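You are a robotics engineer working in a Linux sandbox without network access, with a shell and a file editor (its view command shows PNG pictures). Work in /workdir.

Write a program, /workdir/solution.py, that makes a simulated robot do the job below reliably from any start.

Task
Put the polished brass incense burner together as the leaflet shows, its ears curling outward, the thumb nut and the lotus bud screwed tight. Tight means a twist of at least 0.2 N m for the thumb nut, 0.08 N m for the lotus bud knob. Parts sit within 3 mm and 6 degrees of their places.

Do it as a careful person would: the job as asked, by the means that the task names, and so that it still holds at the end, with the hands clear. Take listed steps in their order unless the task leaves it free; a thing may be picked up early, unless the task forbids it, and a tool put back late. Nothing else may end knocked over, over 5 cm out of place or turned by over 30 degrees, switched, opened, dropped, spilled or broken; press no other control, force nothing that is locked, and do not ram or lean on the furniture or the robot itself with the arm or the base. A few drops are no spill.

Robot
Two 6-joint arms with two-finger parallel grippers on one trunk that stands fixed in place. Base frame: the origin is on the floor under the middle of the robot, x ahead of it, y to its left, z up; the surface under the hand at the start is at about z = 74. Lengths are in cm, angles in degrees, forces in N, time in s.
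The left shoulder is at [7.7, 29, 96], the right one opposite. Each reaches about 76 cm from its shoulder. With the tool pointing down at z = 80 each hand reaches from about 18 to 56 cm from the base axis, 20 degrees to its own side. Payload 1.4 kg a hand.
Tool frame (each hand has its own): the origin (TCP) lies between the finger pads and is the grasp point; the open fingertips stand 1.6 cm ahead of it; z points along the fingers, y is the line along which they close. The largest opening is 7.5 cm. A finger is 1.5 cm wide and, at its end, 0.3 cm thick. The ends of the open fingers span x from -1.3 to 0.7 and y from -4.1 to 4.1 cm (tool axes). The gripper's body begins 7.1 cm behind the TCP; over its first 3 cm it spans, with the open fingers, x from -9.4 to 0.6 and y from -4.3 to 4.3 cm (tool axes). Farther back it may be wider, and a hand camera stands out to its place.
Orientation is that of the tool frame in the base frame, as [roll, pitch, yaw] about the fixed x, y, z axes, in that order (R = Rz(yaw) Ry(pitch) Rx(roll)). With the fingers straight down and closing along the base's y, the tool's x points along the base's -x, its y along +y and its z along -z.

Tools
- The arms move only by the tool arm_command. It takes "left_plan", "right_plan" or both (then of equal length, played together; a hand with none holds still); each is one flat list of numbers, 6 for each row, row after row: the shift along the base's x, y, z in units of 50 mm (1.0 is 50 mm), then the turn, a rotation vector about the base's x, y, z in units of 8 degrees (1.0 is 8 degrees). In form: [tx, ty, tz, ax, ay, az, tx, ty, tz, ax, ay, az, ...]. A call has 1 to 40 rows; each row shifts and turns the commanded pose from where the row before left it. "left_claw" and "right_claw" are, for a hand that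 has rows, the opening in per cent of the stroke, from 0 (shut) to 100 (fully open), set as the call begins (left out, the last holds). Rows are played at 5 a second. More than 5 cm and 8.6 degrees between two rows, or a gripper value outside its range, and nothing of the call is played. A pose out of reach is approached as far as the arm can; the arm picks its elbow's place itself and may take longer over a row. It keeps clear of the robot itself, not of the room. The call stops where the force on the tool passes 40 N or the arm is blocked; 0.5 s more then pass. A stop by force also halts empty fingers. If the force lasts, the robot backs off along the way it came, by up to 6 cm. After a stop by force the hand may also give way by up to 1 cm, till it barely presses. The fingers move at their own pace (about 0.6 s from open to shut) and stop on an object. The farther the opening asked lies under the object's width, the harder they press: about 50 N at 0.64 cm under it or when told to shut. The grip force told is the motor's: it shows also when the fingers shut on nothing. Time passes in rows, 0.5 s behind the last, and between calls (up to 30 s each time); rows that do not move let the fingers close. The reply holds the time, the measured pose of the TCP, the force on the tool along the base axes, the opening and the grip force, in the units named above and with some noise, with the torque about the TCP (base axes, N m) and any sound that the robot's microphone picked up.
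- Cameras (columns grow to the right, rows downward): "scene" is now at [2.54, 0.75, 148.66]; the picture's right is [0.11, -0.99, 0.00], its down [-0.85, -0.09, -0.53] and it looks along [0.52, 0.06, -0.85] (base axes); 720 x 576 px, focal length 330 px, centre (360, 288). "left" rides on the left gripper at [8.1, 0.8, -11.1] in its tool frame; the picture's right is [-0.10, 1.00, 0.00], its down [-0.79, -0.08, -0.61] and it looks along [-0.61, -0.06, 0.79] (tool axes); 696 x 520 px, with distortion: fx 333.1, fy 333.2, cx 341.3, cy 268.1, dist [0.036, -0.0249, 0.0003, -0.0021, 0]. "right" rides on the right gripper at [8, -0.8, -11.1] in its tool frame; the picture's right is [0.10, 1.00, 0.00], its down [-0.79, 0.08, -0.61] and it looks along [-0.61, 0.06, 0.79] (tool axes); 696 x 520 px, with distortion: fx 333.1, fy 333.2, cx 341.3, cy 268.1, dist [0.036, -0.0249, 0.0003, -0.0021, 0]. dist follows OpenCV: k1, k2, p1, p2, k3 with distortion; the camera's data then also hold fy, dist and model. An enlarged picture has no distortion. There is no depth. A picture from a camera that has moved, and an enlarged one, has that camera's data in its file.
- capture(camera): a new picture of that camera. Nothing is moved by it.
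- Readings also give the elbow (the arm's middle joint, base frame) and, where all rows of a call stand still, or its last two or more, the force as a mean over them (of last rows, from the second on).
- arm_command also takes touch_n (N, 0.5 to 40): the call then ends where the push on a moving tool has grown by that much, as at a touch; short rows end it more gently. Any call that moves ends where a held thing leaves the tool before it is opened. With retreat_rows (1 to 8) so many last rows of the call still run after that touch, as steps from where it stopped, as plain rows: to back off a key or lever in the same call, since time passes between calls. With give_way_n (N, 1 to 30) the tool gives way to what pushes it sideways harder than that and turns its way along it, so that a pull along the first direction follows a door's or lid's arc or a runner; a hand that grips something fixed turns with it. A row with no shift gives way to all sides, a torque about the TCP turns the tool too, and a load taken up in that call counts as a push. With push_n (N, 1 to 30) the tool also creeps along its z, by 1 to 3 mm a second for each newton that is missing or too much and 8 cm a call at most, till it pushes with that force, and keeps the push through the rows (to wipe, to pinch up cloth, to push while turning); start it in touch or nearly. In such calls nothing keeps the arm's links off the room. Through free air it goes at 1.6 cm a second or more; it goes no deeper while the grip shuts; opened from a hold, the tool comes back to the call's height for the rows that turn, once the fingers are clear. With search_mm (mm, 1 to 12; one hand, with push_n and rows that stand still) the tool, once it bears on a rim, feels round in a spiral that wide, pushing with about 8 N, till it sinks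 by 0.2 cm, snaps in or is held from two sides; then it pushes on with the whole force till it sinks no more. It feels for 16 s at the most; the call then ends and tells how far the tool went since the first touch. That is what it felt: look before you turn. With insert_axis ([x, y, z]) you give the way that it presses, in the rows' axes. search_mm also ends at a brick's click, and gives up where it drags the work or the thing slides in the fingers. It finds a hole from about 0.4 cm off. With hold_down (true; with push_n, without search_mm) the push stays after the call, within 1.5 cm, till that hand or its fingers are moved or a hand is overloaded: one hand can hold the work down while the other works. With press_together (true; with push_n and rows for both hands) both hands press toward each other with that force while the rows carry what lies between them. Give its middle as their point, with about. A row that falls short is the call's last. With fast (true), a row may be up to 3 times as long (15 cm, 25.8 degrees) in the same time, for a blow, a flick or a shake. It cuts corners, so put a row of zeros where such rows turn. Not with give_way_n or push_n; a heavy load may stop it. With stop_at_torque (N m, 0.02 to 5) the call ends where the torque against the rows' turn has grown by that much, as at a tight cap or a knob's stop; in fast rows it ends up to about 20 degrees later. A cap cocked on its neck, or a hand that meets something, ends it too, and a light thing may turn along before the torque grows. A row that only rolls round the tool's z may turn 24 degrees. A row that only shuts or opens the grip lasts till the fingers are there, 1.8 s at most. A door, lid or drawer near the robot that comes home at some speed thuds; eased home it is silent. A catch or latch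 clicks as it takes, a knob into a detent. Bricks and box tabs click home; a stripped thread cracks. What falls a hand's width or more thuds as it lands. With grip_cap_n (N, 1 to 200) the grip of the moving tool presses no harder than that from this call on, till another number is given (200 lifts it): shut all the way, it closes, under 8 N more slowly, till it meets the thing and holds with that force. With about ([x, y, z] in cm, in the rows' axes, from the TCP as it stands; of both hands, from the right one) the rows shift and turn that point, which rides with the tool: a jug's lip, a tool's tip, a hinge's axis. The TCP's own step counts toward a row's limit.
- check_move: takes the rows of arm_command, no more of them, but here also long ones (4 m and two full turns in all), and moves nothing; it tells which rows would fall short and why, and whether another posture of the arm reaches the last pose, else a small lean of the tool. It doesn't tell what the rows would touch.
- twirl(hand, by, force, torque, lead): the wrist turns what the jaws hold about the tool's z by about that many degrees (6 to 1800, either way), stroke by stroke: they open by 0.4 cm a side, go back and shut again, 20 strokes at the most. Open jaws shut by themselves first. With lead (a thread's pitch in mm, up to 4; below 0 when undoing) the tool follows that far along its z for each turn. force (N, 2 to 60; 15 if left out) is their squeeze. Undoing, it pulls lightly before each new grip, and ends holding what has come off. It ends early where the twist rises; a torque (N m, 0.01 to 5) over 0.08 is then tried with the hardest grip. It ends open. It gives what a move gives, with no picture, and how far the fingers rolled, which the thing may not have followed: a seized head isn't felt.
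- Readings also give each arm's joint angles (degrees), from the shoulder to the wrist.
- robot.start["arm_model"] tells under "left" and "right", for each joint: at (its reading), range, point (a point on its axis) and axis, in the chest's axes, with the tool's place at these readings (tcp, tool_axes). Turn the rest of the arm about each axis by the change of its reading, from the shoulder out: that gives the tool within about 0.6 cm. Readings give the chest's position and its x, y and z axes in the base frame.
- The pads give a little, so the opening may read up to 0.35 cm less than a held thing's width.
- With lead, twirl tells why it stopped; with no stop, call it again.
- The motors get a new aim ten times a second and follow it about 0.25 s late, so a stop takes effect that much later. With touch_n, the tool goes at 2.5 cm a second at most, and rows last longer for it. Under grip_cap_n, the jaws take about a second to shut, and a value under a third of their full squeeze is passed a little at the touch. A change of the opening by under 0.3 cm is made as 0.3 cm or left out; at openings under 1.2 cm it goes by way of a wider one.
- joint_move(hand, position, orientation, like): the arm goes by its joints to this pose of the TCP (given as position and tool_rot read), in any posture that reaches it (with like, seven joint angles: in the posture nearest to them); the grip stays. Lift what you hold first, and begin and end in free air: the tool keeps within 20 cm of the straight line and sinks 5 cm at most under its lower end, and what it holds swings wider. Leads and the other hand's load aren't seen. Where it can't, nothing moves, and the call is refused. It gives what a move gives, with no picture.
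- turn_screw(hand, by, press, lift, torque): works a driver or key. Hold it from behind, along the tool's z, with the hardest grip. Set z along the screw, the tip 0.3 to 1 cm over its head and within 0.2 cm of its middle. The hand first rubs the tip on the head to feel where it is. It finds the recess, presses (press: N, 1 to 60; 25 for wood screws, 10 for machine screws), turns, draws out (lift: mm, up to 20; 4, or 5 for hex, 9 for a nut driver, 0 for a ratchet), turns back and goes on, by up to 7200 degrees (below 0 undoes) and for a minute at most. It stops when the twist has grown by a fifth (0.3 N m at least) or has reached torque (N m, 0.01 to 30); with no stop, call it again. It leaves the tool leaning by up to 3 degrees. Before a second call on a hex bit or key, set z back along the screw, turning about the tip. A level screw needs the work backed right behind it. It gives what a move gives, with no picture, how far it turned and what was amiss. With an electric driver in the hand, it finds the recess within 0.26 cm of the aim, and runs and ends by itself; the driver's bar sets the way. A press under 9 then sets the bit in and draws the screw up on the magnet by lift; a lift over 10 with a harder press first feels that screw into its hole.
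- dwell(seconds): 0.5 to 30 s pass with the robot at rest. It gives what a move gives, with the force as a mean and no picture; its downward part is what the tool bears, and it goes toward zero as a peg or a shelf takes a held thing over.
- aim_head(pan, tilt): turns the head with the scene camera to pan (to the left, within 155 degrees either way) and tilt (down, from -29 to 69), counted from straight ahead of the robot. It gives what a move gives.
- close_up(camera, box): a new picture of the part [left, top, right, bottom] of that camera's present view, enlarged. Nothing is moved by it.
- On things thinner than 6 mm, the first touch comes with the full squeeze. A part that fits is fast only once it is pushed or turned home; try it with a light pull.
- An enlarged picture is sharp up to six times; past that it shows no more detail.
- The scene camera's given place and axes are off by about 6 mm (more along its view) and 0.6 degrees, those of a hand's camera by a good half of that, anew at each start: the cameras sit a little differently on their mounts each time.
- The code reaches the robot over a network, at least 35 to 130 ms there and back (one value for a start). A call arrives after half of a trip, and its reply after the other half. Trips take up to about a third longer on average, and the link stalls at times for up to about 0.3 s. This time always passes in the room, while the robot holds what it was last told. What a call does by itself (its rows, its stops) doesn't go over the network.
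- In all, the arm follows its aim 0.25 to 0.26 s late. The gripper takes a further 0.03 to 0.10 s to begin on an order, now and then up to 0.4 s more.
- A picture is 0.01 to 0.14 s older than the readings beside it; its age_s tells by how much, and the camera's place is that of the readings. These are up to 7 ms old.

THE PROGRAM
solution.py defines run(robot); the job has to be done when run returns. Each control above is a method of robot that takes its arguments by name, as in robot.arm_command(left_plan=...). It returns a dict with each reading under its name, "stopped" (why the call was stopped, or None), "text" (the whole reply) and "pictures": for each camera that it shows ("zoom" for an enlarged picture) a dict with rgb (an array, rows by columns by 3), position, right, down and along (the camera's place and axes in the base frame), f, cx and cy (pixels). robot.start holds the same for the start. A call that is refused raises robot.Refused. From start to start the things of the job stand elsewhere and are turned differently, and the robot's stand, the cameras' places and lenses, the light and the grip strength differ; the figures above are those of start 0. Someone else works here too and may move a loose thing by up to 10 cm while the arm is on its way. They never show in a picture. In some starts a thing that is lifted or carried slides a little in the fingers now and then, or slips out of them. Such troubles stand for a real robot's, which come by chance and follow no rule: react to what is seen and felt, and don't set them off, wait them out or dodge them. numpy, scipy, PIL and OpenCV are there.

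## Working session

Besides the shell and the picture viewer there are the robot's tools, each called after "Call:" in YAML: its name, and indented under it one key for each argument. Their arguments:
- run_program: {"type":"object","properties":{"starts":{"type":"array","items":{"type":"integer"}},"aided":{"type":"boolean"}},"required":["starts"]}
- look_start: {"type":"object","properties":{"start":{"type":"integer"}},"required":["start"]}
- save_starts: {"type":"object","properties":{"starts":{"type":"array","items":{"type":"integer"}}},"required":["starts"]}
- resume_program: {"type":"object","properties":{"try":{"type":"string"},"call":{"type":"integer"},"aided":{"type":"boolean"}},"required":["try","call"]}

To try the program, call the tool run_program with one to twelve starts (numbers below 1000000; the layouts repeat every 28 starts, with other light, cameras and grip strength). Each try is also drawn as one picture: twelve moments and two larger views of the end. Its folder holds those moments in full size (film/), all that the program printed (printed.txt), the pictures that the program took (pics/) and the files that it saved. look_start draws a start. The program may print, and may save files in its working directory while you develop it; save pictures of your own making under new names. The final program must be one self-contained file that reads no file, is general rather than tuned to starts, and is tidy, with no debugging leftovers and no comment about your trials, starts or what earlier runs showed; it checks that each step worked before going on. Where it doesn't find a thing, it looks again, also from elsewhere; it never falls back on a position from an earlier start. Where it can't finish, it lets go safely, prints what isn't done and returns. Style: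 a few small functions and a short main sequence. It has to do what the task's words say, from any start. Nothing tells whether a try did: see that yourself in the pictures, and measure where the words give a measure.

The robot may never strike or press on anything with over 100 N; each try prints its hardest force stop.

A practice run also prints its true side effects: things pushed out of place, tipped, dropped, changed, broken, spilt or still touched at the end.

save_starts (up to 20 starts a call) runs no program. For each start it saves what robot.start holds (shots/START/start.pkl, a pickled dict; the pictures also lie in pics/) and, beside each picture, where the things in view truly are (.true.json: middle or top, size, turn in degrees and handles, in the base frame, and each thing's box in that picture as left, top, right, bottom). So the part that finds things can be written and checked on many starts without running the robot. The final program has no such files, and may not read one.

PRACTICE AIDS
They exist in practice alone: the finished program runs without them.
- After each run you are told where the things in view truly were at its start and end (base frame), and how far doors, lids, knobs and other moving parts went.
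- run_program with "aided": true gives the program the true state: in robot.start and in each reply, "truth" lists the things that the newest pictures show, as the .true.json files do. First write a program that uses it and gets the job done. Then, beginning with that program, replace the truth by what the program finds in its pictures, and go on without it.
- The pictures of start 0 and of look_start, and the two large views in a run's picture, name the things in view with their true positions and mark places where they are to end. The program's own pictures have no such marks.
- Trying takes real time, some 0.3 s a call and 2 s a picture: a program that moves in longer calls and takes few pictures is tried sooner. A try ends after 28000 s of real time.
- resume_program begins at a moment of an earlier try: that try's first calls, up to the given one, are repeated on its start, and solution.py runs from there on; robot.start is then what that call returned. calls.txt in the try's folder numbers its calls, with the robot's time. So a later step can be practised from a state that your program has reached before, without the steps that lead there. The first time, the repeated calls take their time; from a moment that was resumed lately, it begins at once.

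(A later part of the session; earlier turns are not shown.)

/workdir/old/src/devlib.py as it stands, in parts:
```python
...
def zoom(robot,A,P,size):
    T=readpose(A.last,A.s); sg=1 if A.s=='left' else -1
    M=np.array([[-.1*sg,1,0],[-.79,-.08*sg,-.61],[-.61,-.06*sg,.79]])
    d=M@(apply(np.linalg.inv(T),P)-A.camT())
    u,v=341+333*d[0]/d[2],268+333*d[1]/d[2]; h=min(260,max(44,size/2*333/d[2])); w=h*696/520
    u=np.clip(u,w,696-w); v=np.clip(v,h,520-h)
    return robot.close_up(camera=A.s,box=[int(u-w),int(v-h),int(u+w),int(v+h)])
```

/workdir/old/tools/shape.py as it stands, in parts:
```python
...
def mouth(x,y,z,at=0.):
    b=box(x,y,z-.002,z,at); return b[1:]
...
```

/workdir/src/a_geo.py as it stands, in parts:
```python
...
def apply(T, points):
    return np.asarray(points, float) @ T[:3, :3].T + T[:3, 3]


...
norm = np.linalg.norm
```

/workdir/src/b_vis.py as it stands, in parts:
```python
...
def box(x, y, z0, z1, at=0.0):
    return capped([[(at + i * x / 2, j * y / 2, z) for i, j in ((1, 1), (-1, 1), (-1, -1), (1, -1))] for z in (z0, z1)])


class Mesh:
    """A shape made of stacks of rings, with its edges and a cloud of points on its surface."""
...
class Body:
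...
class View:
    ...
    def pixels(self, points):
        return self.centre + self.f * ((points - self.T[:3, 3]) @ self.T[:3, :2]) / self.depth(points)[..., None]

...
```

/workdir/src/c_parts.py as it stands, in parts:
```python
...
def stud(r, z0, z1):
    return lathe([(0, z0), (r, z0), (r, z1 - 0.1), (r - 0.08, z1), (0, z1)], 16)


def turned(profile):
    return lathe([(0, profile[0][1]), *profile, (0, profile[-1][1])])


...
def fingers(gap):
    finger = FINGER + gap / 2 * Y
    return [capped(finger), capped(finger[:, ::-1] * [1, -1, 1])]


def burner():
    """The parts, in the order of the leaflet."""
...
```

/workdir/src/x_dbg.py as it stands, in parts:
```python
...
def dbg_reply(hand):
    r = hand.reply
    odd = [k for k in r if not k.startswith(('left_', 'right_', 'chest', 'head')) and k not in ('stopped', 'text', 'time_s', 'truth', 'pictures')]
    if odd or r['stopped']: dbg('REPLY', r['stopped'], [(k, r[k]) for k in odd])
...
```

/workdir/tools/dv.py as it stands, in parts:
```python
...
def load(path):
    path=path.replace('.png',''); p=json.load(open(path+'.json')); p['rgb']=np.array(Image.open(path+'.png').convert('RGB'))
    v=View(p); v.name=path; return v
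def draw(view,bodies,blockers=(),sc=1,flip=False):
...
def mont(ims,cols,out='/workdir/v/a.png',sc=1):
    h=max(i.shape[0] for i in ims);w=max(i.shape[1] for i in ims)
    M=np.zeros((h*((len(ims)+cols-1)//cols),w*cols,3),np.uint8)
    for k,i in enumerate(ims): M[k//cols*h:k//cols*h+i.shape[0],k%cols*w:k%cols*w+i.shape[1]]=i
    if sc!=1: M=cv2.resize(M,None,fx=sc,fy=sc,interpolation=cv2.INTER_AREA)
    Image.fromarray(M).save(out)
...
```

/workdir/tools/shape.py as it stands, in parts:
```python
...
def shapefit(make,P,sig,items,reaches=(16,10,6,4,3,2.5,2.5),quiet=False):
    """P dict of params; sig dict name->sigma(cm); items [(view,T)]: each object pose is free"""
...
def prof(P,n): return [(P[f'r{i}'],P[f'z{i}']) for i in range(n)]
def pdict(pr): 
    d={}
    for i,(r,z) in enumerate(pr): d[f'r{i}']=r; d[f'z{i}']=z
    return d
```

Call:
run_program:
  starts: [13]

```text
start 13: the program ran to its end; ended at 273 s after 96 calls; force stops 0; side effects: none; picture: runs/010_start13/film.png
truly, at the start (base frame, cm): brass plinth middle [53.3, 14.8, 79.0], turned -67.0 degrees; burner stem middle [35.0, 37.1, 76.0], turned -56.0 degrees; burner bowl middle [55.0, 44.7, 78.1], turned 29.0 degrees; burner ear middle [57.2, -5.1, 78.3], turned 90.0 degrees; burner ear middle [57.2, -14.9, 78.3], turned -90.0 degrees; pierced burner lid middle [49.2, -4.9, 77.6], turned -157.0 degrees; thumb nut middle [51.6, -16.4, 76.3], turned -138.0 degrees; lotus bud knob middle [44.2, -17.5, 76.8], turned -90.0 degrees; long red lacquer board middle [52.5, 39.0, 74.4], turned -91.0 degrees; square red lacquer board middle [51.0, -10.0, 75.3], turned -90.0 degrees
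truly, at the end (base frame, cm): brass plinth middle [27.0, -4.3, 79.0], turned -89.0 degrees; burner stem middle [27.0, -4.3, 78.2], turned -89.0 degrees; burner bowl middle [27.1, -4.4, 83.5], turned -88.0 degrees; burner ear middle [57.2, -5.1, 78.3], turned 90.0 degrees; burner ear middle [57.2, -14.9, 78.3], turned -90.0 degrees; pierced burner lid middle [49.2, -4.9, 77.6], turned -157.0 degrees; thumb nut middle [51.6, -16.4, 76.3], turned -138.0 degrees; lotus bud knob middle [44.2, -17.5, 76.8], turned -90.0 degrees; square red lacquer board middle [51.0, -10.0, 75.3], turned -90.0 degrees
```

```bash
cd /workdir/runs/010_start13 && cat log.txt | cut -c1-230; ls
```

```text
      . travel left [26. 44. 98.] [34.  3. 87. 89.  0.  4.] [2.5, 2.5, 2.5, 2.5, 2.5, 2.5]
[1 3s] REPLY None [("left joints allow a turn about the tool's z of", [120.0, -130.0])]
      . survey 170 [('plinth', [54.0, 15.0, 79.0]), ('stem', [35.0, 37.0, 76.0]), ('bowl', [55.0, 45.0, 78.0]), ('thumb ', [52.0, -16.0, 76.0]), ('first ', [57.0, -5.0, 78.0]), ('second', [57.0, -14.0, 78.0]), ('lid', [50.0, -5.0,
[6 15s] calibrate left [ 0.46 -0.14 -0.37]
[7 16s] calibrate right [ 0.17 -0.23 -0.13]
[7 16s] CHECKPOINT survey call 7
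[8 17s] REPLY None [("left joints allow a turn about the tool's z of", [120.0, -130.0])]
      . travel left [52.18 14.2  85.39] [-19.  50.  47.  72. -11. -41.] [np.float64(1.0), np.float64(1.4), np.float64(1.4), np.float64(1.4), np.float64(1.4), np.float64(1.4)]
[9 20s] REPLY None [("left joints allow a turn about the tool's z of", [160.0, -70.0])]
[10 21s] look plinth 0.8 jump [ 0.03 -0.34 -0.02 -1.27 -3.59 -0.22] err [ 0.14 -0.31 -0.02] [-0.  -3.8 -0.2]
[11 23s] REPLY None [("left joints allow a turn about the tool's z of", [160.0, -70.0])]
[12 24s] look plinth 0.63 jump [ 0.07  0.02 -0.05 -0.04  0.51 -0.05] err [ 0.2  -0.27 -0.07] [-0.2 -3.3 -0.3]
[13 26s] REPLY None [("left joints allow a turn about the tool's z of", [160.0, -70.0])]
[14 27s] REPLY None [("left joints allow a turn about the tool's z of", [160.0, -70.0])]
[14 27s] grip plinth 1.18 [ 0.09  0.02 -0.09 -0.35 -0.01  0.15]
[15 33s] REPLY None [("left joints allow a turn about the tool's z of", [190.0, -50.0])]
[16 36s] REPLY None [("left joints allow a turn about the tool's z of", [190.0, -50.0])]
[16 36s] drag [ 0.58  0.08 -0.01  0.21 -1.36  0.38]
[17 41s] REPLY None [("left joints allow a turn about the tool's z of", [180.0, -50.0])]
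[18 44s] REPLY None [("left joints allow a turn about the tool's z of", [180.0, -50.0])]
[18 44s] drag [ 0.29  0.96  0.58  1.52 -0.28  0.86]
[19 47s] REPLY None [("left joints allow a turn about the tool's z of", [130.0, -50.0])]
[20 48s] REPLY None [("left joints allow a turn about the tool's z of", [130.0, -50.0])]
[21 50s] REPLY None [("left joints allow a turn about the tool's z of", [190.0, -50.0])]
[22 51s] look plinth 0.68 jump [-0.14 -0.36 -0.22  0.15  0.36 -0.24] err [ 0.45 -0.57 -0.3 ] [-0.5 -3.  -0.5]
[22 51s] CHECKPOINT plinth call 22
[23 52s] REPLY None [("right joints allow a turn about the tool's z of", [150.0, -90.0])]
      . travel right [ 31.82 -25.87  95.  ] [  -9.    7.   95.   96.  -42. -116.] [2.5, 2.5, 2.5, 2.5, 2.5, 2.5]
[24 56s] REPLY None [("right joints allow a turn about the tool's z of", [240.0, 0.0])]
[25 57s] REPLY None [("left joints allow a turn about the tool's z of", [190.0, -50.0])]
[25 57s] plan stem [np.float64(1.2)] (array([ 21.,  27., 104.,  51.,  -1., -55.]), array([-63.,  42.,  74.,  67.,  -0.,  71.]), array([27.82, -3.87, 76.  ]))
      . travel left [35.29 37.04 84.01] [ 21.  20. 100.  63.  -1. -56.] [np.float64(1.9), np.float64(2.4), np.float64(2.4), np.float64(2.4), np.float64(2.4), np.float64(2.4)]
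[26 60s] REPLY None [("left joints allow a turn about the tool's z of", [180.0, -60.0])]
[27 61s] look stem 0.88 jump [-0.2   0.78  0.62  0.33 -1.23 -0.28] err [0.54 0.23 0.33] [-0.6 -4.3 -0.8]
[27 62s] plan stem [1.2] (array([ 19.,  30., 101.,  52.,  -1., -45.]), array([-52.,  42.,  76.,  67.,  -1., -83.]), array([27.82, -3.87, 76.  ]))
[28 64s] REPLY None [("left joints allow a turn about the tool's z of", [170.0, -70.0])]
[29 65s] look stem 0.91 jump [-0.01  0.02 -0.12  0.24 -0.14  0.5 ] err [0.54 0.25 0.2 ] [-0.4 -4.5 -0.3]
[30 68s] REPLY None [("left joints allow a turn about the tool's z of", [170.0, -70.0])]
[31 69s] REPLY None [("left joints allow a turn about the tool's z of", [170.0, -70.0])]
[31 69s] grip stem 4.06 [ 0.02  0.04 -0.14 -0.07  0.06  0.11]
[32 72s] REPLY None [("left joints allow a turn about the tool's z of", [170.0, -70.0])]
[32 72s] lift 4.06 [ 0.08  0.13  0.06 -0.33  0.02 -0.22]
      . travel left [27.82 -3.87 91.  ] [-52.  35.  62.  88.  -0. -83.] [np.float64(2.0), np.float64(2.0), np.float64(2.0), np.float64(2.0), np.float64(2.0), np.float64(2.0)]
[33 78s] REPLY None [("left joints allow a turn about the tool's z of", [210.0, -30.0])]
[35 81s] observe [0.88 0.82 0.8 ] [0.84 0.77] jump [-0.52 -0.28 -0.58  0.69  0.01  0.12]
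[35 81s]    miss [ 0.51  0.13 -1.26] [-0.68 -0.14 -0.2 ]
[36 84s] REPLY None [("left joints allow a turn about the tool's z of", [210.0, -30.0])]
[37 87s] REPLY None [("left joints allow a turn about the tool's z of", [210.0, -30.0])]
[38 90s] REPLY None [("left joints allow a turn about the tool's z of", [210.0, -30.0])]
[40 92s] observe [0.87 0.79 0.73] [0.83 0.77] jump [-0.01 -0.03  0.01  0.34  0.18 -0.03]
[40 92s]    miss [ 0.11 -0.08  0.03] [-0.34 -0.32  0.02]
[41 95s] REPLY None [("left joints allow a turn about the tool's z of", [210.0, -30.0])]
[42 97s] REPLY None [("left joints allow a turn about the tool's z of", [210.0, -30.0])]
[43 100s] REPLY None [("left joints allow a turn about the tool's z of", [210.0, -30.0])]
[44 103s] REPLY None [("left joints allow a turn about the tool's z of", [210.0, -30.0])]
[44 103s]    lower 0 [ 0.06  0.01  7.72  0.02 -0.12  0.25] 4.06
[45 105s] REPLY None [("left joints allow a turn about the tool's z of", [210.0, -30.0])]
[45 105s]    lower 0 [ 0.02 -0.09  7.2  -0.28 -0.2  -0.15] 4.06
[46 108s] REPLY None [("left joints allow a turn about the tool's z of", [210.0, -30.0])]
[46 108s]    lower 0 [ 0.07 -0.14  6.57 -0.33 -0.32  0.15] 4.06
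[47 111s] REPLY None [("left joints allow a turn about the tool's z of", [210.0, -30.0])]
[47 111s]    lower 0 [ 0.03  0.07  5.77  0.03 -0.14 -0.15] 4.06
[48 114s] REPLY None [("left joints allow a turn about the tool's z of", [210.0, -30.0])]
[48 114s]    lower 0 [-0.01 -0.02  5.13 -0.09  0.06  0.34] 4.06
[49 116s] REPLY None [("left joints allow a turn about the tool's z of", [210.0, -30.0])]
[49 116s]    lower 0 [ 0.01 -0.03  4.39 -0.17  0.    0.24] 4.06
[50 119s] REPLY None [("left joints allow a turn about the tool's z of", [210.0, -30.0])]
[50 119s]    lower 0 [ 0.02 -0.01  3.68 -0.18  0.    0.34] 4.06
[51 123s] REPLY None [("left joints allow a turn about the tool's z of", [210.0, -30.0])]
[51 123s]    lower 0 [ 0.04 -0.03  3.08 -0.11  0.27  0.33] 4.06
[52 126s] REPLY None [("left joints allow a turn about the tool's z of", [210.0, -30.0])]
[52 126s]    lower 0 [-0.02 -0.07  2.35 -0.04  0.18 -0.07] 4.06
[53 129s] REPLY None [("left joints allow a turn about the tool's z of", [210.0, -30.0])]
[53 129s]    lower 0 [-0.09 -0.04  1.56 -0.03  0.33  0.33] 4.06
[54 132s] REPLY None [("left joints allow a turn about the tool's z of", [210.0, -30.0])]
[54 132s]    lower 0 [-0.06 -0.02  0.86  0.08  0.17  0.34] 4.06
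[55 135s] REPLY None [("left joints allow a turn about the tool's z of", [210.0, -30.0])]
[55 135s]    lower 0 [-0.06 -0.04  0.32 -0.11  0.28  0.23] 4.06
[56 138s] REPLY None [("left joints allow a turn about the tool's z of", [210.0, -30.0])]
[56 138s]    lower 0 [-0.09 -0.09  0.06 -0.1   0.27 -0.07] 4.06
[58 141s] observe [0.76 0.72 0.6 ] [0.79 0.67] jump [ 0.12  0.08  0.04  0.06  0.33 -0.41]
[58 141s]    seated [-0.03  0.01  0.03 -0.33  1.16 -0.79]
[59 145s] REPLY None [("left joints allow a turn about the tool's z of", [210.0, -30.0])]
[60 146s] REPLY None [("left joints allow a turn about the tool's z of", [210.0, -30.0])]
[61 148s] REPLY None [("left joints allow a turn about the tool's z of", [210.0, -30.0])]
[61 148s] CHECKPOINT stem call 61
[62 149s] REPLY None [("left joints allow a turn about the tool's z of", [210.0, -30.0])]
[62 149s] plan bowl [1.2] (array([ 20.,  53.,  49.,  77., -10., -69.]), array([-50.,  30.,  77.,  68.,  -4., -21.]), array([27.82, -3.87, 80.  ]))
      . travel left [50.58 43.49 87.4 ] [ 19.  49.  43.  87. -10. -70.] [np.float64(1.2), np.float64(1.2), np.float64(1.2), np.float64(1.2), np.float64(1.2), np.float64(1.2)]
[63 152s] REPLY None [("left joints allow a turn about the tool's z of", [190.0, -40.0])]
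[64 154s] look bowl 0.77 jump [-0.31  0.37  0.47  0.07 -1.39  0.51] err [0.28 0.23 0.14] [-0.5 -4.7 -0.1]
[64 154s] plan bowl [1.2] (array([ 17.,  53.,  50.,  76., -15., -71.]), array([-52.,  28.,  81.,  62.,  -6., -22.]), array([27.82, -3.87, 80.  ]))
[65 156s] REPLY None [("left joints allow a turn about the tool's z of", [200.0, -40.0])]
[66 158s] REPLY None [("left joints allow a turn about the tool's z of", [190.0, -40.0])]
[67 159s] look bowl 0.75 jump [ 0.07 -0.01  0.08 -0.08  0.16  0.1 ] err [0.35 0.21 0.22] [-0.5 -4.5  0. ]
[68 161s] REPLY None [("left joints allow a turn about the tool's z of", [190.0, -40.0])]
[69 163s] REPLY None [("left joints allow a turn about the tool's z of", [190.0, -40.0])]
[69 163s] grip bowl 0.31 [-0.07  0.   -0.03 -0.03  0.22 -0.34]
[70 166s] REPLY None [("left joints allow a turn about the tool's z of", [190.0, -40.0])]
[70 166s] lift 0.31 [-0.1   0.74  0.8  -0.07 -0.33  0.22]
      . travel left [29.86  0.15 93.53] [-52.  24.  71.  75.  -6. -22.] [np.float64(2.0), np.float64(2.0), np.float64(2.0), np.float64(2.0), np.float64(2.0), np.float64(2.0)]
[71 173s] REPLY None [("left joints allow a turn about the tool's z of", [140.0, -90.0])]
[73 177s] observe [0.77 0.78 0.8 ] [0.67 0.78 0.74] jump [-0.37  0.94 -0.46 -2.51  0.4  -0.87]
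[73 177s]    miss [ 0.64 -0.31 -1.42] [ 4.9  -1.33 -1.23]
[74 181s] REPLY None [("left joints allow a turn about the tool's z of", [140.0, -90.0])]
[75 185s] REPLY None [("left joints allow a turn about the tool's z of", [140.0, -90.0])]
[77 188s] observe [0.82 0.84 0.79] [0.55 0.76 0.8 ] jump [ 0.09 -0.47  0.27  1.67  1.03  0.76]
[77 188s]    miss [ 0.05  0.28 -0.24] [-2.01 -1.03 -0.99]
[78 192s] REPLY None [("left joints allow a turn about the tool's z of", [140.0, -100.0])]
[80 195s] observe [0.81 0.81 0.79] [0.58 0.74 0.81] jump [ 0.   -0.38 -0.49  0.98 -0.63 -1.22]
[80 195s]    miss [-0.04  0.3   0.63] [-0.77  0.47  1.16]
[81 199s] REPLY None [("left joints allow a turn about the tool's z of", [140.0, -100.0])]
[83 201s] observe [0.8  0.87 0.78] [0.73 0.79 0.84] jump [ 0.06 -0.57 -0.03  2.38  0.01  0.38]
[83 201s]    miss [-0.06  0.37  0.23] [-2.34  0.31 -0.42]
[84 205s] REPLY None [("left joints allow a turn about the tool's z of", [140.0, -100.0])]
[85 208s] REPLY None [("left joints allow a turn about the tool's z of", [140.0, -100.0])]
[86 210s] REPLY None [("left joints allow a turn about the tool's z of", [140.0, -100.0])]
[86 210s]    lower 0 [ 0.08 -0.09  3.84 -0.16 -0.28 -0.11] 0.31
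[87 213s] REPLY None [("left joints allow a turn about the tool's z of", [140.0, -100.0])]
[87 213s]    lower 0 [-0.03 -0.04  2.85 -0.02 -0.25 -0.28] 0.31
[88 217s] REPLY None [("left joints allow a turn about the tool's z of", [140.0, -100.0])]
[88 217s]    lower 0 [-0.07 -0.09  1.97 -0.03 -0.25 -0.18] 0.31
[89 220s] REPLY None [("left joints allow a turn about the tool's z of", [140.0, -100.0])]
[89 220s]    lower 0 [ 0.03  0.09  1.05 -0.   -0.03  0.19] 0.31
[90 223s] REPLY None [("left joints allow a turn about the tool's z of", [140.0, -100.0])]
[90 223s]    lower 0 [-0.1   0.05  0.17 -0.03  0.11 -0.04] 0.31
[91 226s] REPLY None [("left joints allow a turn about the tool's z of", [140.0, -100.0])]
[91 226s]    lower 0 [-0.    0.06 -0.14 -0.   -0.03 -0.01] 0.31
[93 230s] observe [0.83 0.67 0.67] [0.69 0.68 0.74] jump [-0.09  0.2   0.02 -0.45 -0.32  0.2 ]
[93 230s]    seated [-0.06  0.21 -0.07 -0.36 -0.22  0.45]
[94 235s] REPLY None [("left joints allow a turn about the tool's z of", [140.0, -100.0])]
[95 236s] REPLY None [("left joints allow a turn about the tool's z of", [140.0, -100.0])]
[96 238s] REPLY None [("left joints allow a turn about the tool's z of", [140.0, -100.0])]
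[96 238s] CHECKPOINT bowl call 96
calls.txt
ck_bowl.pkl
ck_plinth.pkl
ck_stem.pkl
ck_survey.pkl
d001_survey.jpg
d001_survey.pkl
d002_look_plinth.jpg
d002_look_plinth.pkl
d003_look_plinth.jpg
d003_look_plinth.pkl
d004_look_plinth.jpg
d004_look_plinth.pkl
d005_look_stem.jpg
d005_look_stem.pkl
d006_look_stem.jpg
d006_look_stem.pkl
d007_observe_stem.jpg
d007_observe_stem.pkl
d008_observe_stem.jpg
d008_observe_stem.pkl
d009_observe_stem.jpg
d009_observe_stem.pkl
d010_look_bowl.jpg
d010_look_bowl.pkl
d011_look_bowl.jpg
d011_look_bowl.pkl
d012_observe_bowl.jpg
d012_observe_bowl.pkl
d013_observe_bowl.jpg
d013_observe_bowl.pkl
d014_observe_bowl.jpg
d014_observe_bowl.pkl
d015_observe_bowl.jpg
d015_observe_bowl.pkl
d016_observe_bowl.jpg
d016_observe_bowl.pkl
film
film.png
log.txt
pics
printed.txt
solution.py
```

View /workdir/runs/010_start13/film.png

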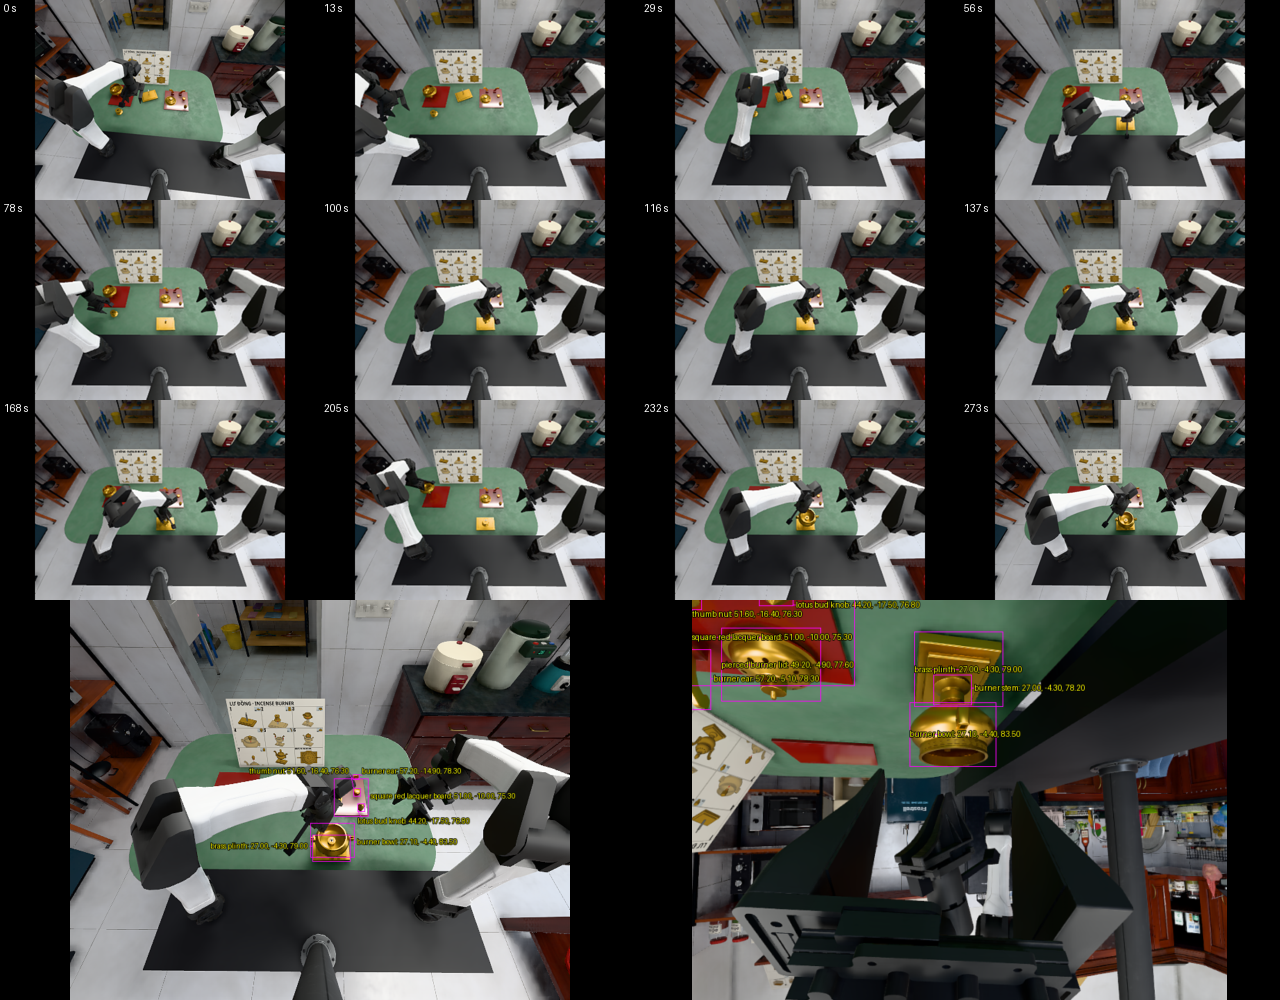

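```bash
cd /workdir && sed -i "s/odd = \[k for k in r if not k.startswith(('left_', 'right_', 'chest', 'head'))/odd = [k for k in r if not k.startswith(('left', 'right', 'chest', 'head'))/" src/x_dbg.py && R=runs/010_start13 && python3 tools/mont.py v/a.png 1 1 $R/d008*.jpg $R/d015*.jpg $R/d016*.jpg; cat tools/shape.py tools/mont.py; ls $R/pics | head -50
```

```text
import sys; sys.path.insert(0,'/workdir/tools')
from dv import *
def shapefit(make,P,sig,items,reaches=(16,10,6,4,3,2.5,2.5),quiet=False):
    """P dict of params; sig dict name->sigma(cm); items [(view,T)]: each object pose is free"""
    names=[k for k in P if sig.get(k,sig['*'])>0]; P=dict(P); P0=dict(P)
    bodies=[Body(None,T.copy()) for v,T in items]; first=[T.copy() for v,T in items]
    for reach in reaches:
      for it in range(3):
        M=make(P); dM=[(make({**P,k:P[k]+1e-3}).edges[:,:2]-M.edges[:,:2])/1e-3 for k in names]
        n=len(names); N=n+6*len(items); H=np.zeros((N,N)); g=np.zeros(N)
        for i,k in enumerate(names): w=sig.get(k,sig['*'])**-2; H[i,i]=w; g[i]=w*(P0[k]-P[k])
        rep=[]
        for j,((v,_),b) in enumerate(zip(items,bodies)):
            b.mesh=M; s=n+6*j
            pp=getattr(v,'pr',(1.5,.08)); pr=np.r_[np.ones(3)*pp[0],np.ones(3)*pp[1]]**-2; H[s:s+6,s:s+6]+=np.diag(pr); g[s:s+6]+=pr*difference(b.T,first[j])
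            a,c,n1,n2=M.edges.transpose(1,0,2); ray=apply(np.linalg.inv(b.T),v.T[:3,3])-a
            f1,f2=(ray*n1).sum(1)>0,(ray*n2).sum(1)>0; idx=np.nonzero((f1!=f2)|(M.sharp&f1))[0]
            L=np.linalg.norm(v.pixels(apply(b.T,a[idx]))-v.pixels(apply(b.T,c[idx])),axis=1); tot=np.cumsum(L)
            t=np.arange(1,tot[-1],max(3,tot[-1]/1200)); i=np.searchsorted(tot,t); fr=((tot[i]-t)/L[i])[:,None]; e=idx[i]
            p=c[e]+(a[e]-c[e])*fr; ok=v.unhidden(apply(b.T,p),apply(b.T,M.faces)); p,e,fr=p[ok],e[ok],fr[ok]
            uv,nn,off,st=nearest_edges(v,b,p,unit(c[e]-a[e]),reach); X=apply(b.T,p)
            G=np.c_[nn,-((uv-v.centre)*nn).sum(1)/v.f]@v.T[:3,:3].T*(v.f/v.depth(X))[:,None]
            J=np.zeros((len(X),N)); J[:,s:s+6]=np.c_[G,np.cross(X-b.T[:3,3],G)]
            Gl=G@b.T[:3,:3]
            for q,d in enumerate(dM): J[:,q]=((d[e,1]+(d[e,0]-d[e,1])*fr)*Gl).sum(1)
            w=st/(1+(2.5*off/reach)**2)/reach**2
            H+=J.T@(J*w[:,None]); g+=J.T@(w*off); rep.append(np.mean(st*(abs(off)<1.5)))
        st=np.linalg.solve(H,g)
        for i,k in enumerate(names): P[k]+=st[i]
        for j,b in enumerate(bodies): b.T=nudged(b.T,st[n+6*j:n+6*j+6])
    sd=np.sqrt(np.diag(np.linalg.inv(H)))
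    if not quiet:
        print('found',np.round(rep,2)); print(', '.join(f'{k}={P[k]:.3f}'+(f'(+-{sd[names.index(k)]:.2f})' if k in names and sd[names.index(k)]>.015 else '') for k in P))
    for b in bodies: b.mesh=make(P)
    return P,bodies
def prof(P,n): return [(P[f'r{i}'],P[f'z{i}']) for i in range(n)]
def pdict(pr): 
    d={}
    for i,(r,z) in enumerate(pr): d[f'r{i}']=r; d[f'z{i}']=z
    return d
import sys
from PIL import Image, ImageDraw
# usage: mont.py out cols scale files...(file[:l,t,r,b])
out,cols,sc=sys.argv[1],int(sys.argv[2]),float(sys.argv[3])
ims=[]
for a in sys.argv[4:]:
    p=a.split(':'); im=Image.open(p[0]).convert('RGB')
    if len(p)>1: im=im.crop(tuple(map(int,p[1].split(','))))
    im=im.resize((int(im.width*sc),int(im.height*sc)),Image.LANCZOS)
    ImageDraw.Draw(im).text((2,2),'/'.join(p[0].split('/')[-3:]).replace('/pics',''),fill=(255,0,255))
    ims.append(im)
w=max(i.width for i in ims);h=max(i.height for i in ims)
M=Image.new('RGB',(w*cols,h*((len(ims)+cols-1)//cols)))
for k,i in enumerate(ims): M.paste(i,(k%cols*w,k//cols*h))
M.save(out)
000_left.json
000_left.png
000_right.json
000_right.png
000_scene.json
000_scene.png
004_scene.json
004_scene.png
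005_zoom.json
005_zoom.png
006_zoom.json
006_zoom.png
007_zoom.json
007_zoom.png
009_zoom.json
009_zoom.png
013_zoom.json
013_zoom.png
015_zoom.json
015_zoom.png
030_zoom.json
030_zoom.png
037_zoom.json
037_zoom.png
039_zoom.json
039_zoom.png
047_zoom.json
047_zoom.png
048_zoom.json
048_zoom.png
053_zoom.json
053_zoom.png
054_zoom.json
054_zoom.png
078_zoom.json
078_zoom.png
079_zoom.json
079_zoom.png
086_zoom.json
086_zoom.png
090_zoom.json
090_zoom.png
096_zoom.json
096_zoom.png
097_zoom.json
097_zoom.png
101_zoom.json
101_zoom.png
102_zoom.json
102_zoom.png
```

View /workdir/v/a.png

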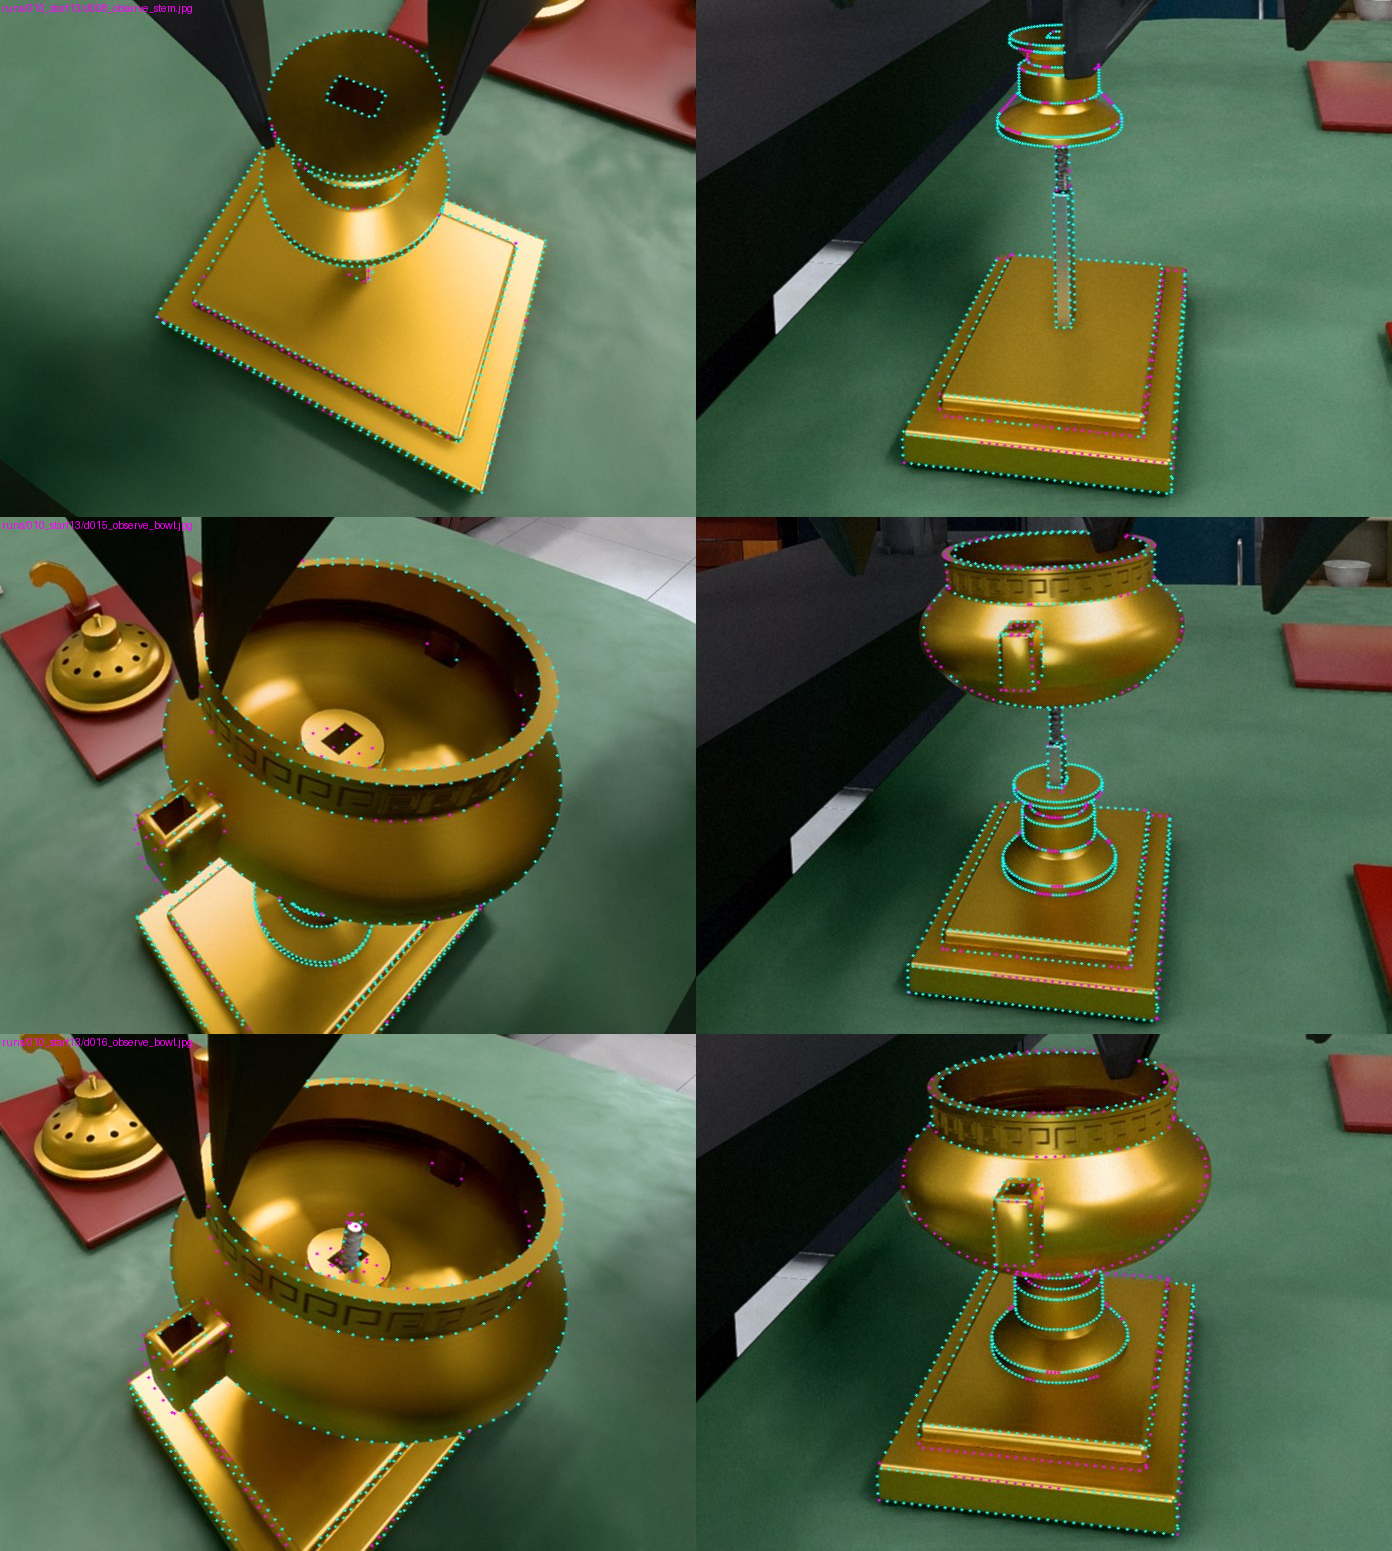

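```bash
cd /workdir && cat >> tools/dv.py <<'EOF'
import builtins
builtins.dbg=lambda *a,level=1: print(*a)
builtins.dbg_view=lambda *a: None
class _F: pass
def dviews(path):
    """views and body poses of a dNNN pickle"""
    path=glob.glob(path+'*.pkl')[0]; d=pickle.load(open(path,'rb')); run=os.path.dirname(path); out=[]
    js=[(f,json.load(open(f))) for f in sorted(glob.glob(run+'/pics/*zoom.json'))]
    for T,read,f,c,call,fg in d['views']:
        name=min(js,key=lambda j:norm(np.array(j[1]['position'])-read[:3,3])+abs(j[1]['f']-f)+norm(np.array([j[1]['cx'],j[1]['cy']])-.5-c))[0]
        v=load(name[:-5]); v.T=T; out.append(v)
        if fg: v.fingers=Body(Mesh(*fingers(fg[1])),fg[0]); v.gap=fg[1]
    return out,dict(d['bodies'])
EOF
cat > /tmp/t.py <<'EOF'
import sys; sys.path.insert(0,'/workdir/tools')
from dv import *
R='/workdir/runs/010_start13/'
v,b=dviews(R+'d008'); v2,b2=dviews(R+'d016'); v3,b3=dviews(R+'d015')
def crop(v,P,r,sc):
    u=v.pixels(np.array(P)).astype(int); im=v.rgb[max(0,u[1]-r):u[1]+r,max(0,u[0]-r):u[0]+r].astype(np.uint8)[::-1,::-1]
    return cv2.resize(im,None,fx=sc,fy=sc,interpolation=cv2.INTER_CUBIC)
P=b['plinth']
print(v[1].name,v2[0].name)
mont([crop(v[1],apply(P,[6,3,1.5]),60,4),crop(v[1],apply(P,[0,0,8.5]),60,4),crop(v2[1],apply(b2['bowl'],[6.7,0,4]) ,60,4),crop(v2[1],apply(b2['bowl'],[-6.7,0,4]) ,60,4),crop(v2[0],apply(b2['bowl'],[0,0,2]),60,4),crop(v3[0],apply(b3['bowl'],[6.7,0,4.5]),60,4)],3)
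EOF
python3 /tmp/t.py
```

```text
/workdir/runs/010_start13/pics/054_zoom /workdir/runs/010_start13/pics/120_zoom
```

View /workdir/v/a.png

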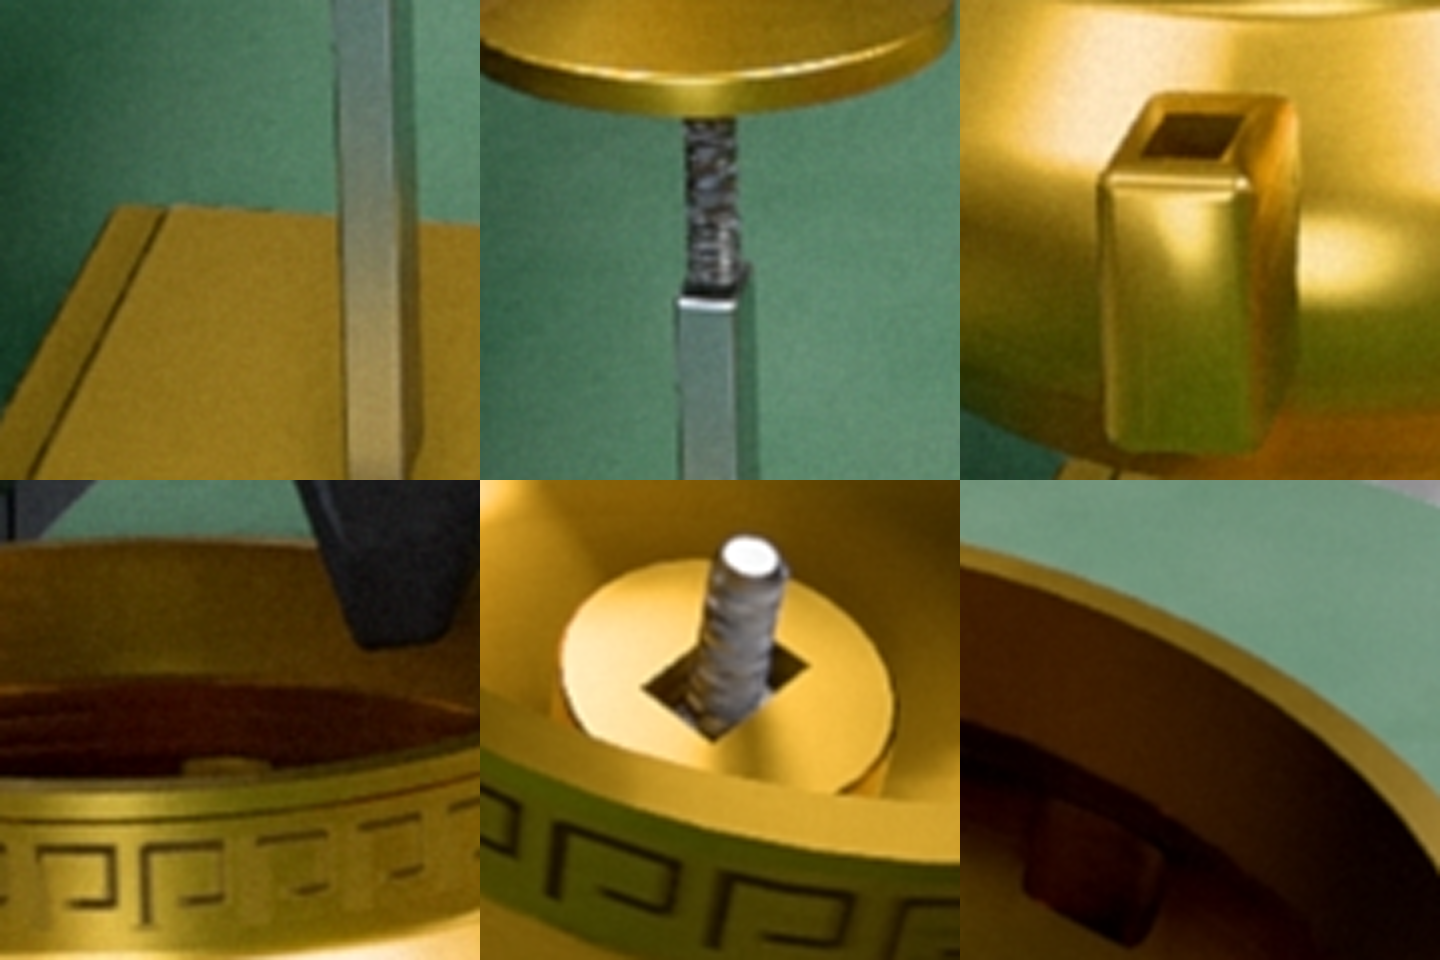

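```bash
cd /workdir && export OMP_NUM_THREADS=1 && sed -i 's/ok=v.unhidden(apply(b.T,p),apply(b.T,M.faces))/ok=v.unhidden(apply(b.T,p),np.concatenate([apply(b.T,M.faces)]+[apply(o.T,o.mesh.faces) for o in getattr(v,"block",[])]))/' tools/shape.py && cat > /tmp/t.py <<'EOF'
import sys; sys.path.insert(0,'/workdir/tools')
from shape import *
R='/workdir/runs/010_start13/'
parts={p.name:p for p in burner()}
def items(name,ds):
    out=[]
    for d in ds:
        vs,b=dviews(d)
        for v in vs:
            v.block=[Body(parts[k].shape,T) for k,T in b.items() if k!=name]+[w.fingers for w in vs]
            out.append((v,b[name]))
    return out
if __name__=='__main__':
  def mk(P): return Mesh(box(P['a'],P['b'],0,P['h1']),box(P['c'],P['d'],P['h1'],P['h2']),box(P['e'],P['f'],P['h2'],P['h3']),stud(P['r'],P['h3'],P['h4']))
  it=items('plinth',[R+f'd{k:03d}' for k in (2,3,4,7,8,9,12,14,15,16)])
  P,bs=shapefit(mk,dict(a=13.95,b=9.95,h1=1.35,c=11.57,d=7.8,h2=2.18,e=1.16,f=.66,h3=8.0,r=.29,h4=10.05),{'*':.1,'a':0},it,(6,4,3,2.5,2.5))
  ims=[draw(it[k][0],[bs[k]],it[k][0].block,flip=True) for k in (0,6)]
  pr=[(2.2, 0), (3.68, 0.5), (4.61, 1.08), (5.25, 1.75), (5.72, 2.35), (5.9, 2.95), (5.85, 3.55), (5.58, 4.15),(4.97, 4.73), (4.68, 5.15), (4.76, 6.6), (4.37, 6.6), (4.37, 5.3), (5.2, 4.1), (5.45, 3.1), (5, 2), (3.9, 1.2),(1.3, 0.9), (1.3, 2.0)]
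  def mk(P): 
    p=prof(P,len(pr)); p[11]=(p[11][0],p[10][1]); p[17]=(p[18][0],p[17][1])
    return Mesh(turned(p), mouth(P['mx'],P['my'], p[18][1]),*[box(P['lo']-5.6, P['lw'], P['l0'], P['l1'], s*(P['lo']+5.6)/2) for s in (-1,1)], *[mouth(P['sx'], P['sy'], P['l1'], s*P['so']) for s in (-1,1)])
  it=items('bowl',[R+f'd{k:03d}' for k in (10,11,12,13,14,15,16)])
  P,bs=shapefit(mk,dict(**pdict(pr),mx=1.27,my=.77,lo=7.55,lw=1.25,l0=2.6,l1=4.8,sx=1.2,sy=.74,so=6.7),{'*':.15,'r5':0,'z10':0,**{f'z{i}':0 for i in (0,1,2,3,4,5,6,7,8,11,13,14,15,16,17)},**{f'r{i}':0 for i in (13,14,15,16,17)}},it,(10,8,6,4,3,2.5,2.5))
  ims+=[draw(it[k][0],[bs[k]],it[k][0].block,flip=True) for k in (1,9,10,11)]
  mont(ims,2)
EOF
cp /tmp/t.py tools/f4.py; python3 /tmp/t.py
```

```text
found [0.87 0.88 0.8  0.91 0.9  0.87 0.84 0.86 0.69 0.78 0.95 0.85 0.89 0.8  0.87 0.71 0.78]
a=13.950, b=9.867, h1=1.304, c=11.477, d=7.612, h2=2.001, e=1.182, f=0.614, h3=8.051, r=0.291, h4=10.036(+-0.02)
found [0.86 0.88 0.93 0.55 0.92 0.34 0.91 0.82 0.92 0.84 0.92 0.84]
r0=2.175(+-0.13), z0=0.000, r1=3.576(+-0.03), z1=0.500, r2=4.593(+-0.02), z2=1.080, r3=5.213(+-0.03), z3=1.750, r4=5.733, z4=2.350, r5=5.900, z5=2.950, r6=5.860, z6=3.550, r7=5.568, z7=4.150, r8=4.961(+-0.04), z8=4.730, r9=4.639, z9=5.121, r10=4.751, z10=6.600, r11=4.371, z11=6.600, r12=4.464(+-0.03), z12=5.183(+-0.06), r13=5.200, z13=4.100, r14=5.450, z14=3.100, r15=5.000, z15=2.000, r16=3.900, z16=1.200, r17=1.300, z17=0.900, r18=1.335, z18=2.478, mx=1.202(+-0.03), my=0.718(+-0.02), lo=7.382, lw=1.166, l0=2.570(+-0.02), l1=4.752, sx=1.075(+-0.02), sy=0.619(+-0.02), so=6.695
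```

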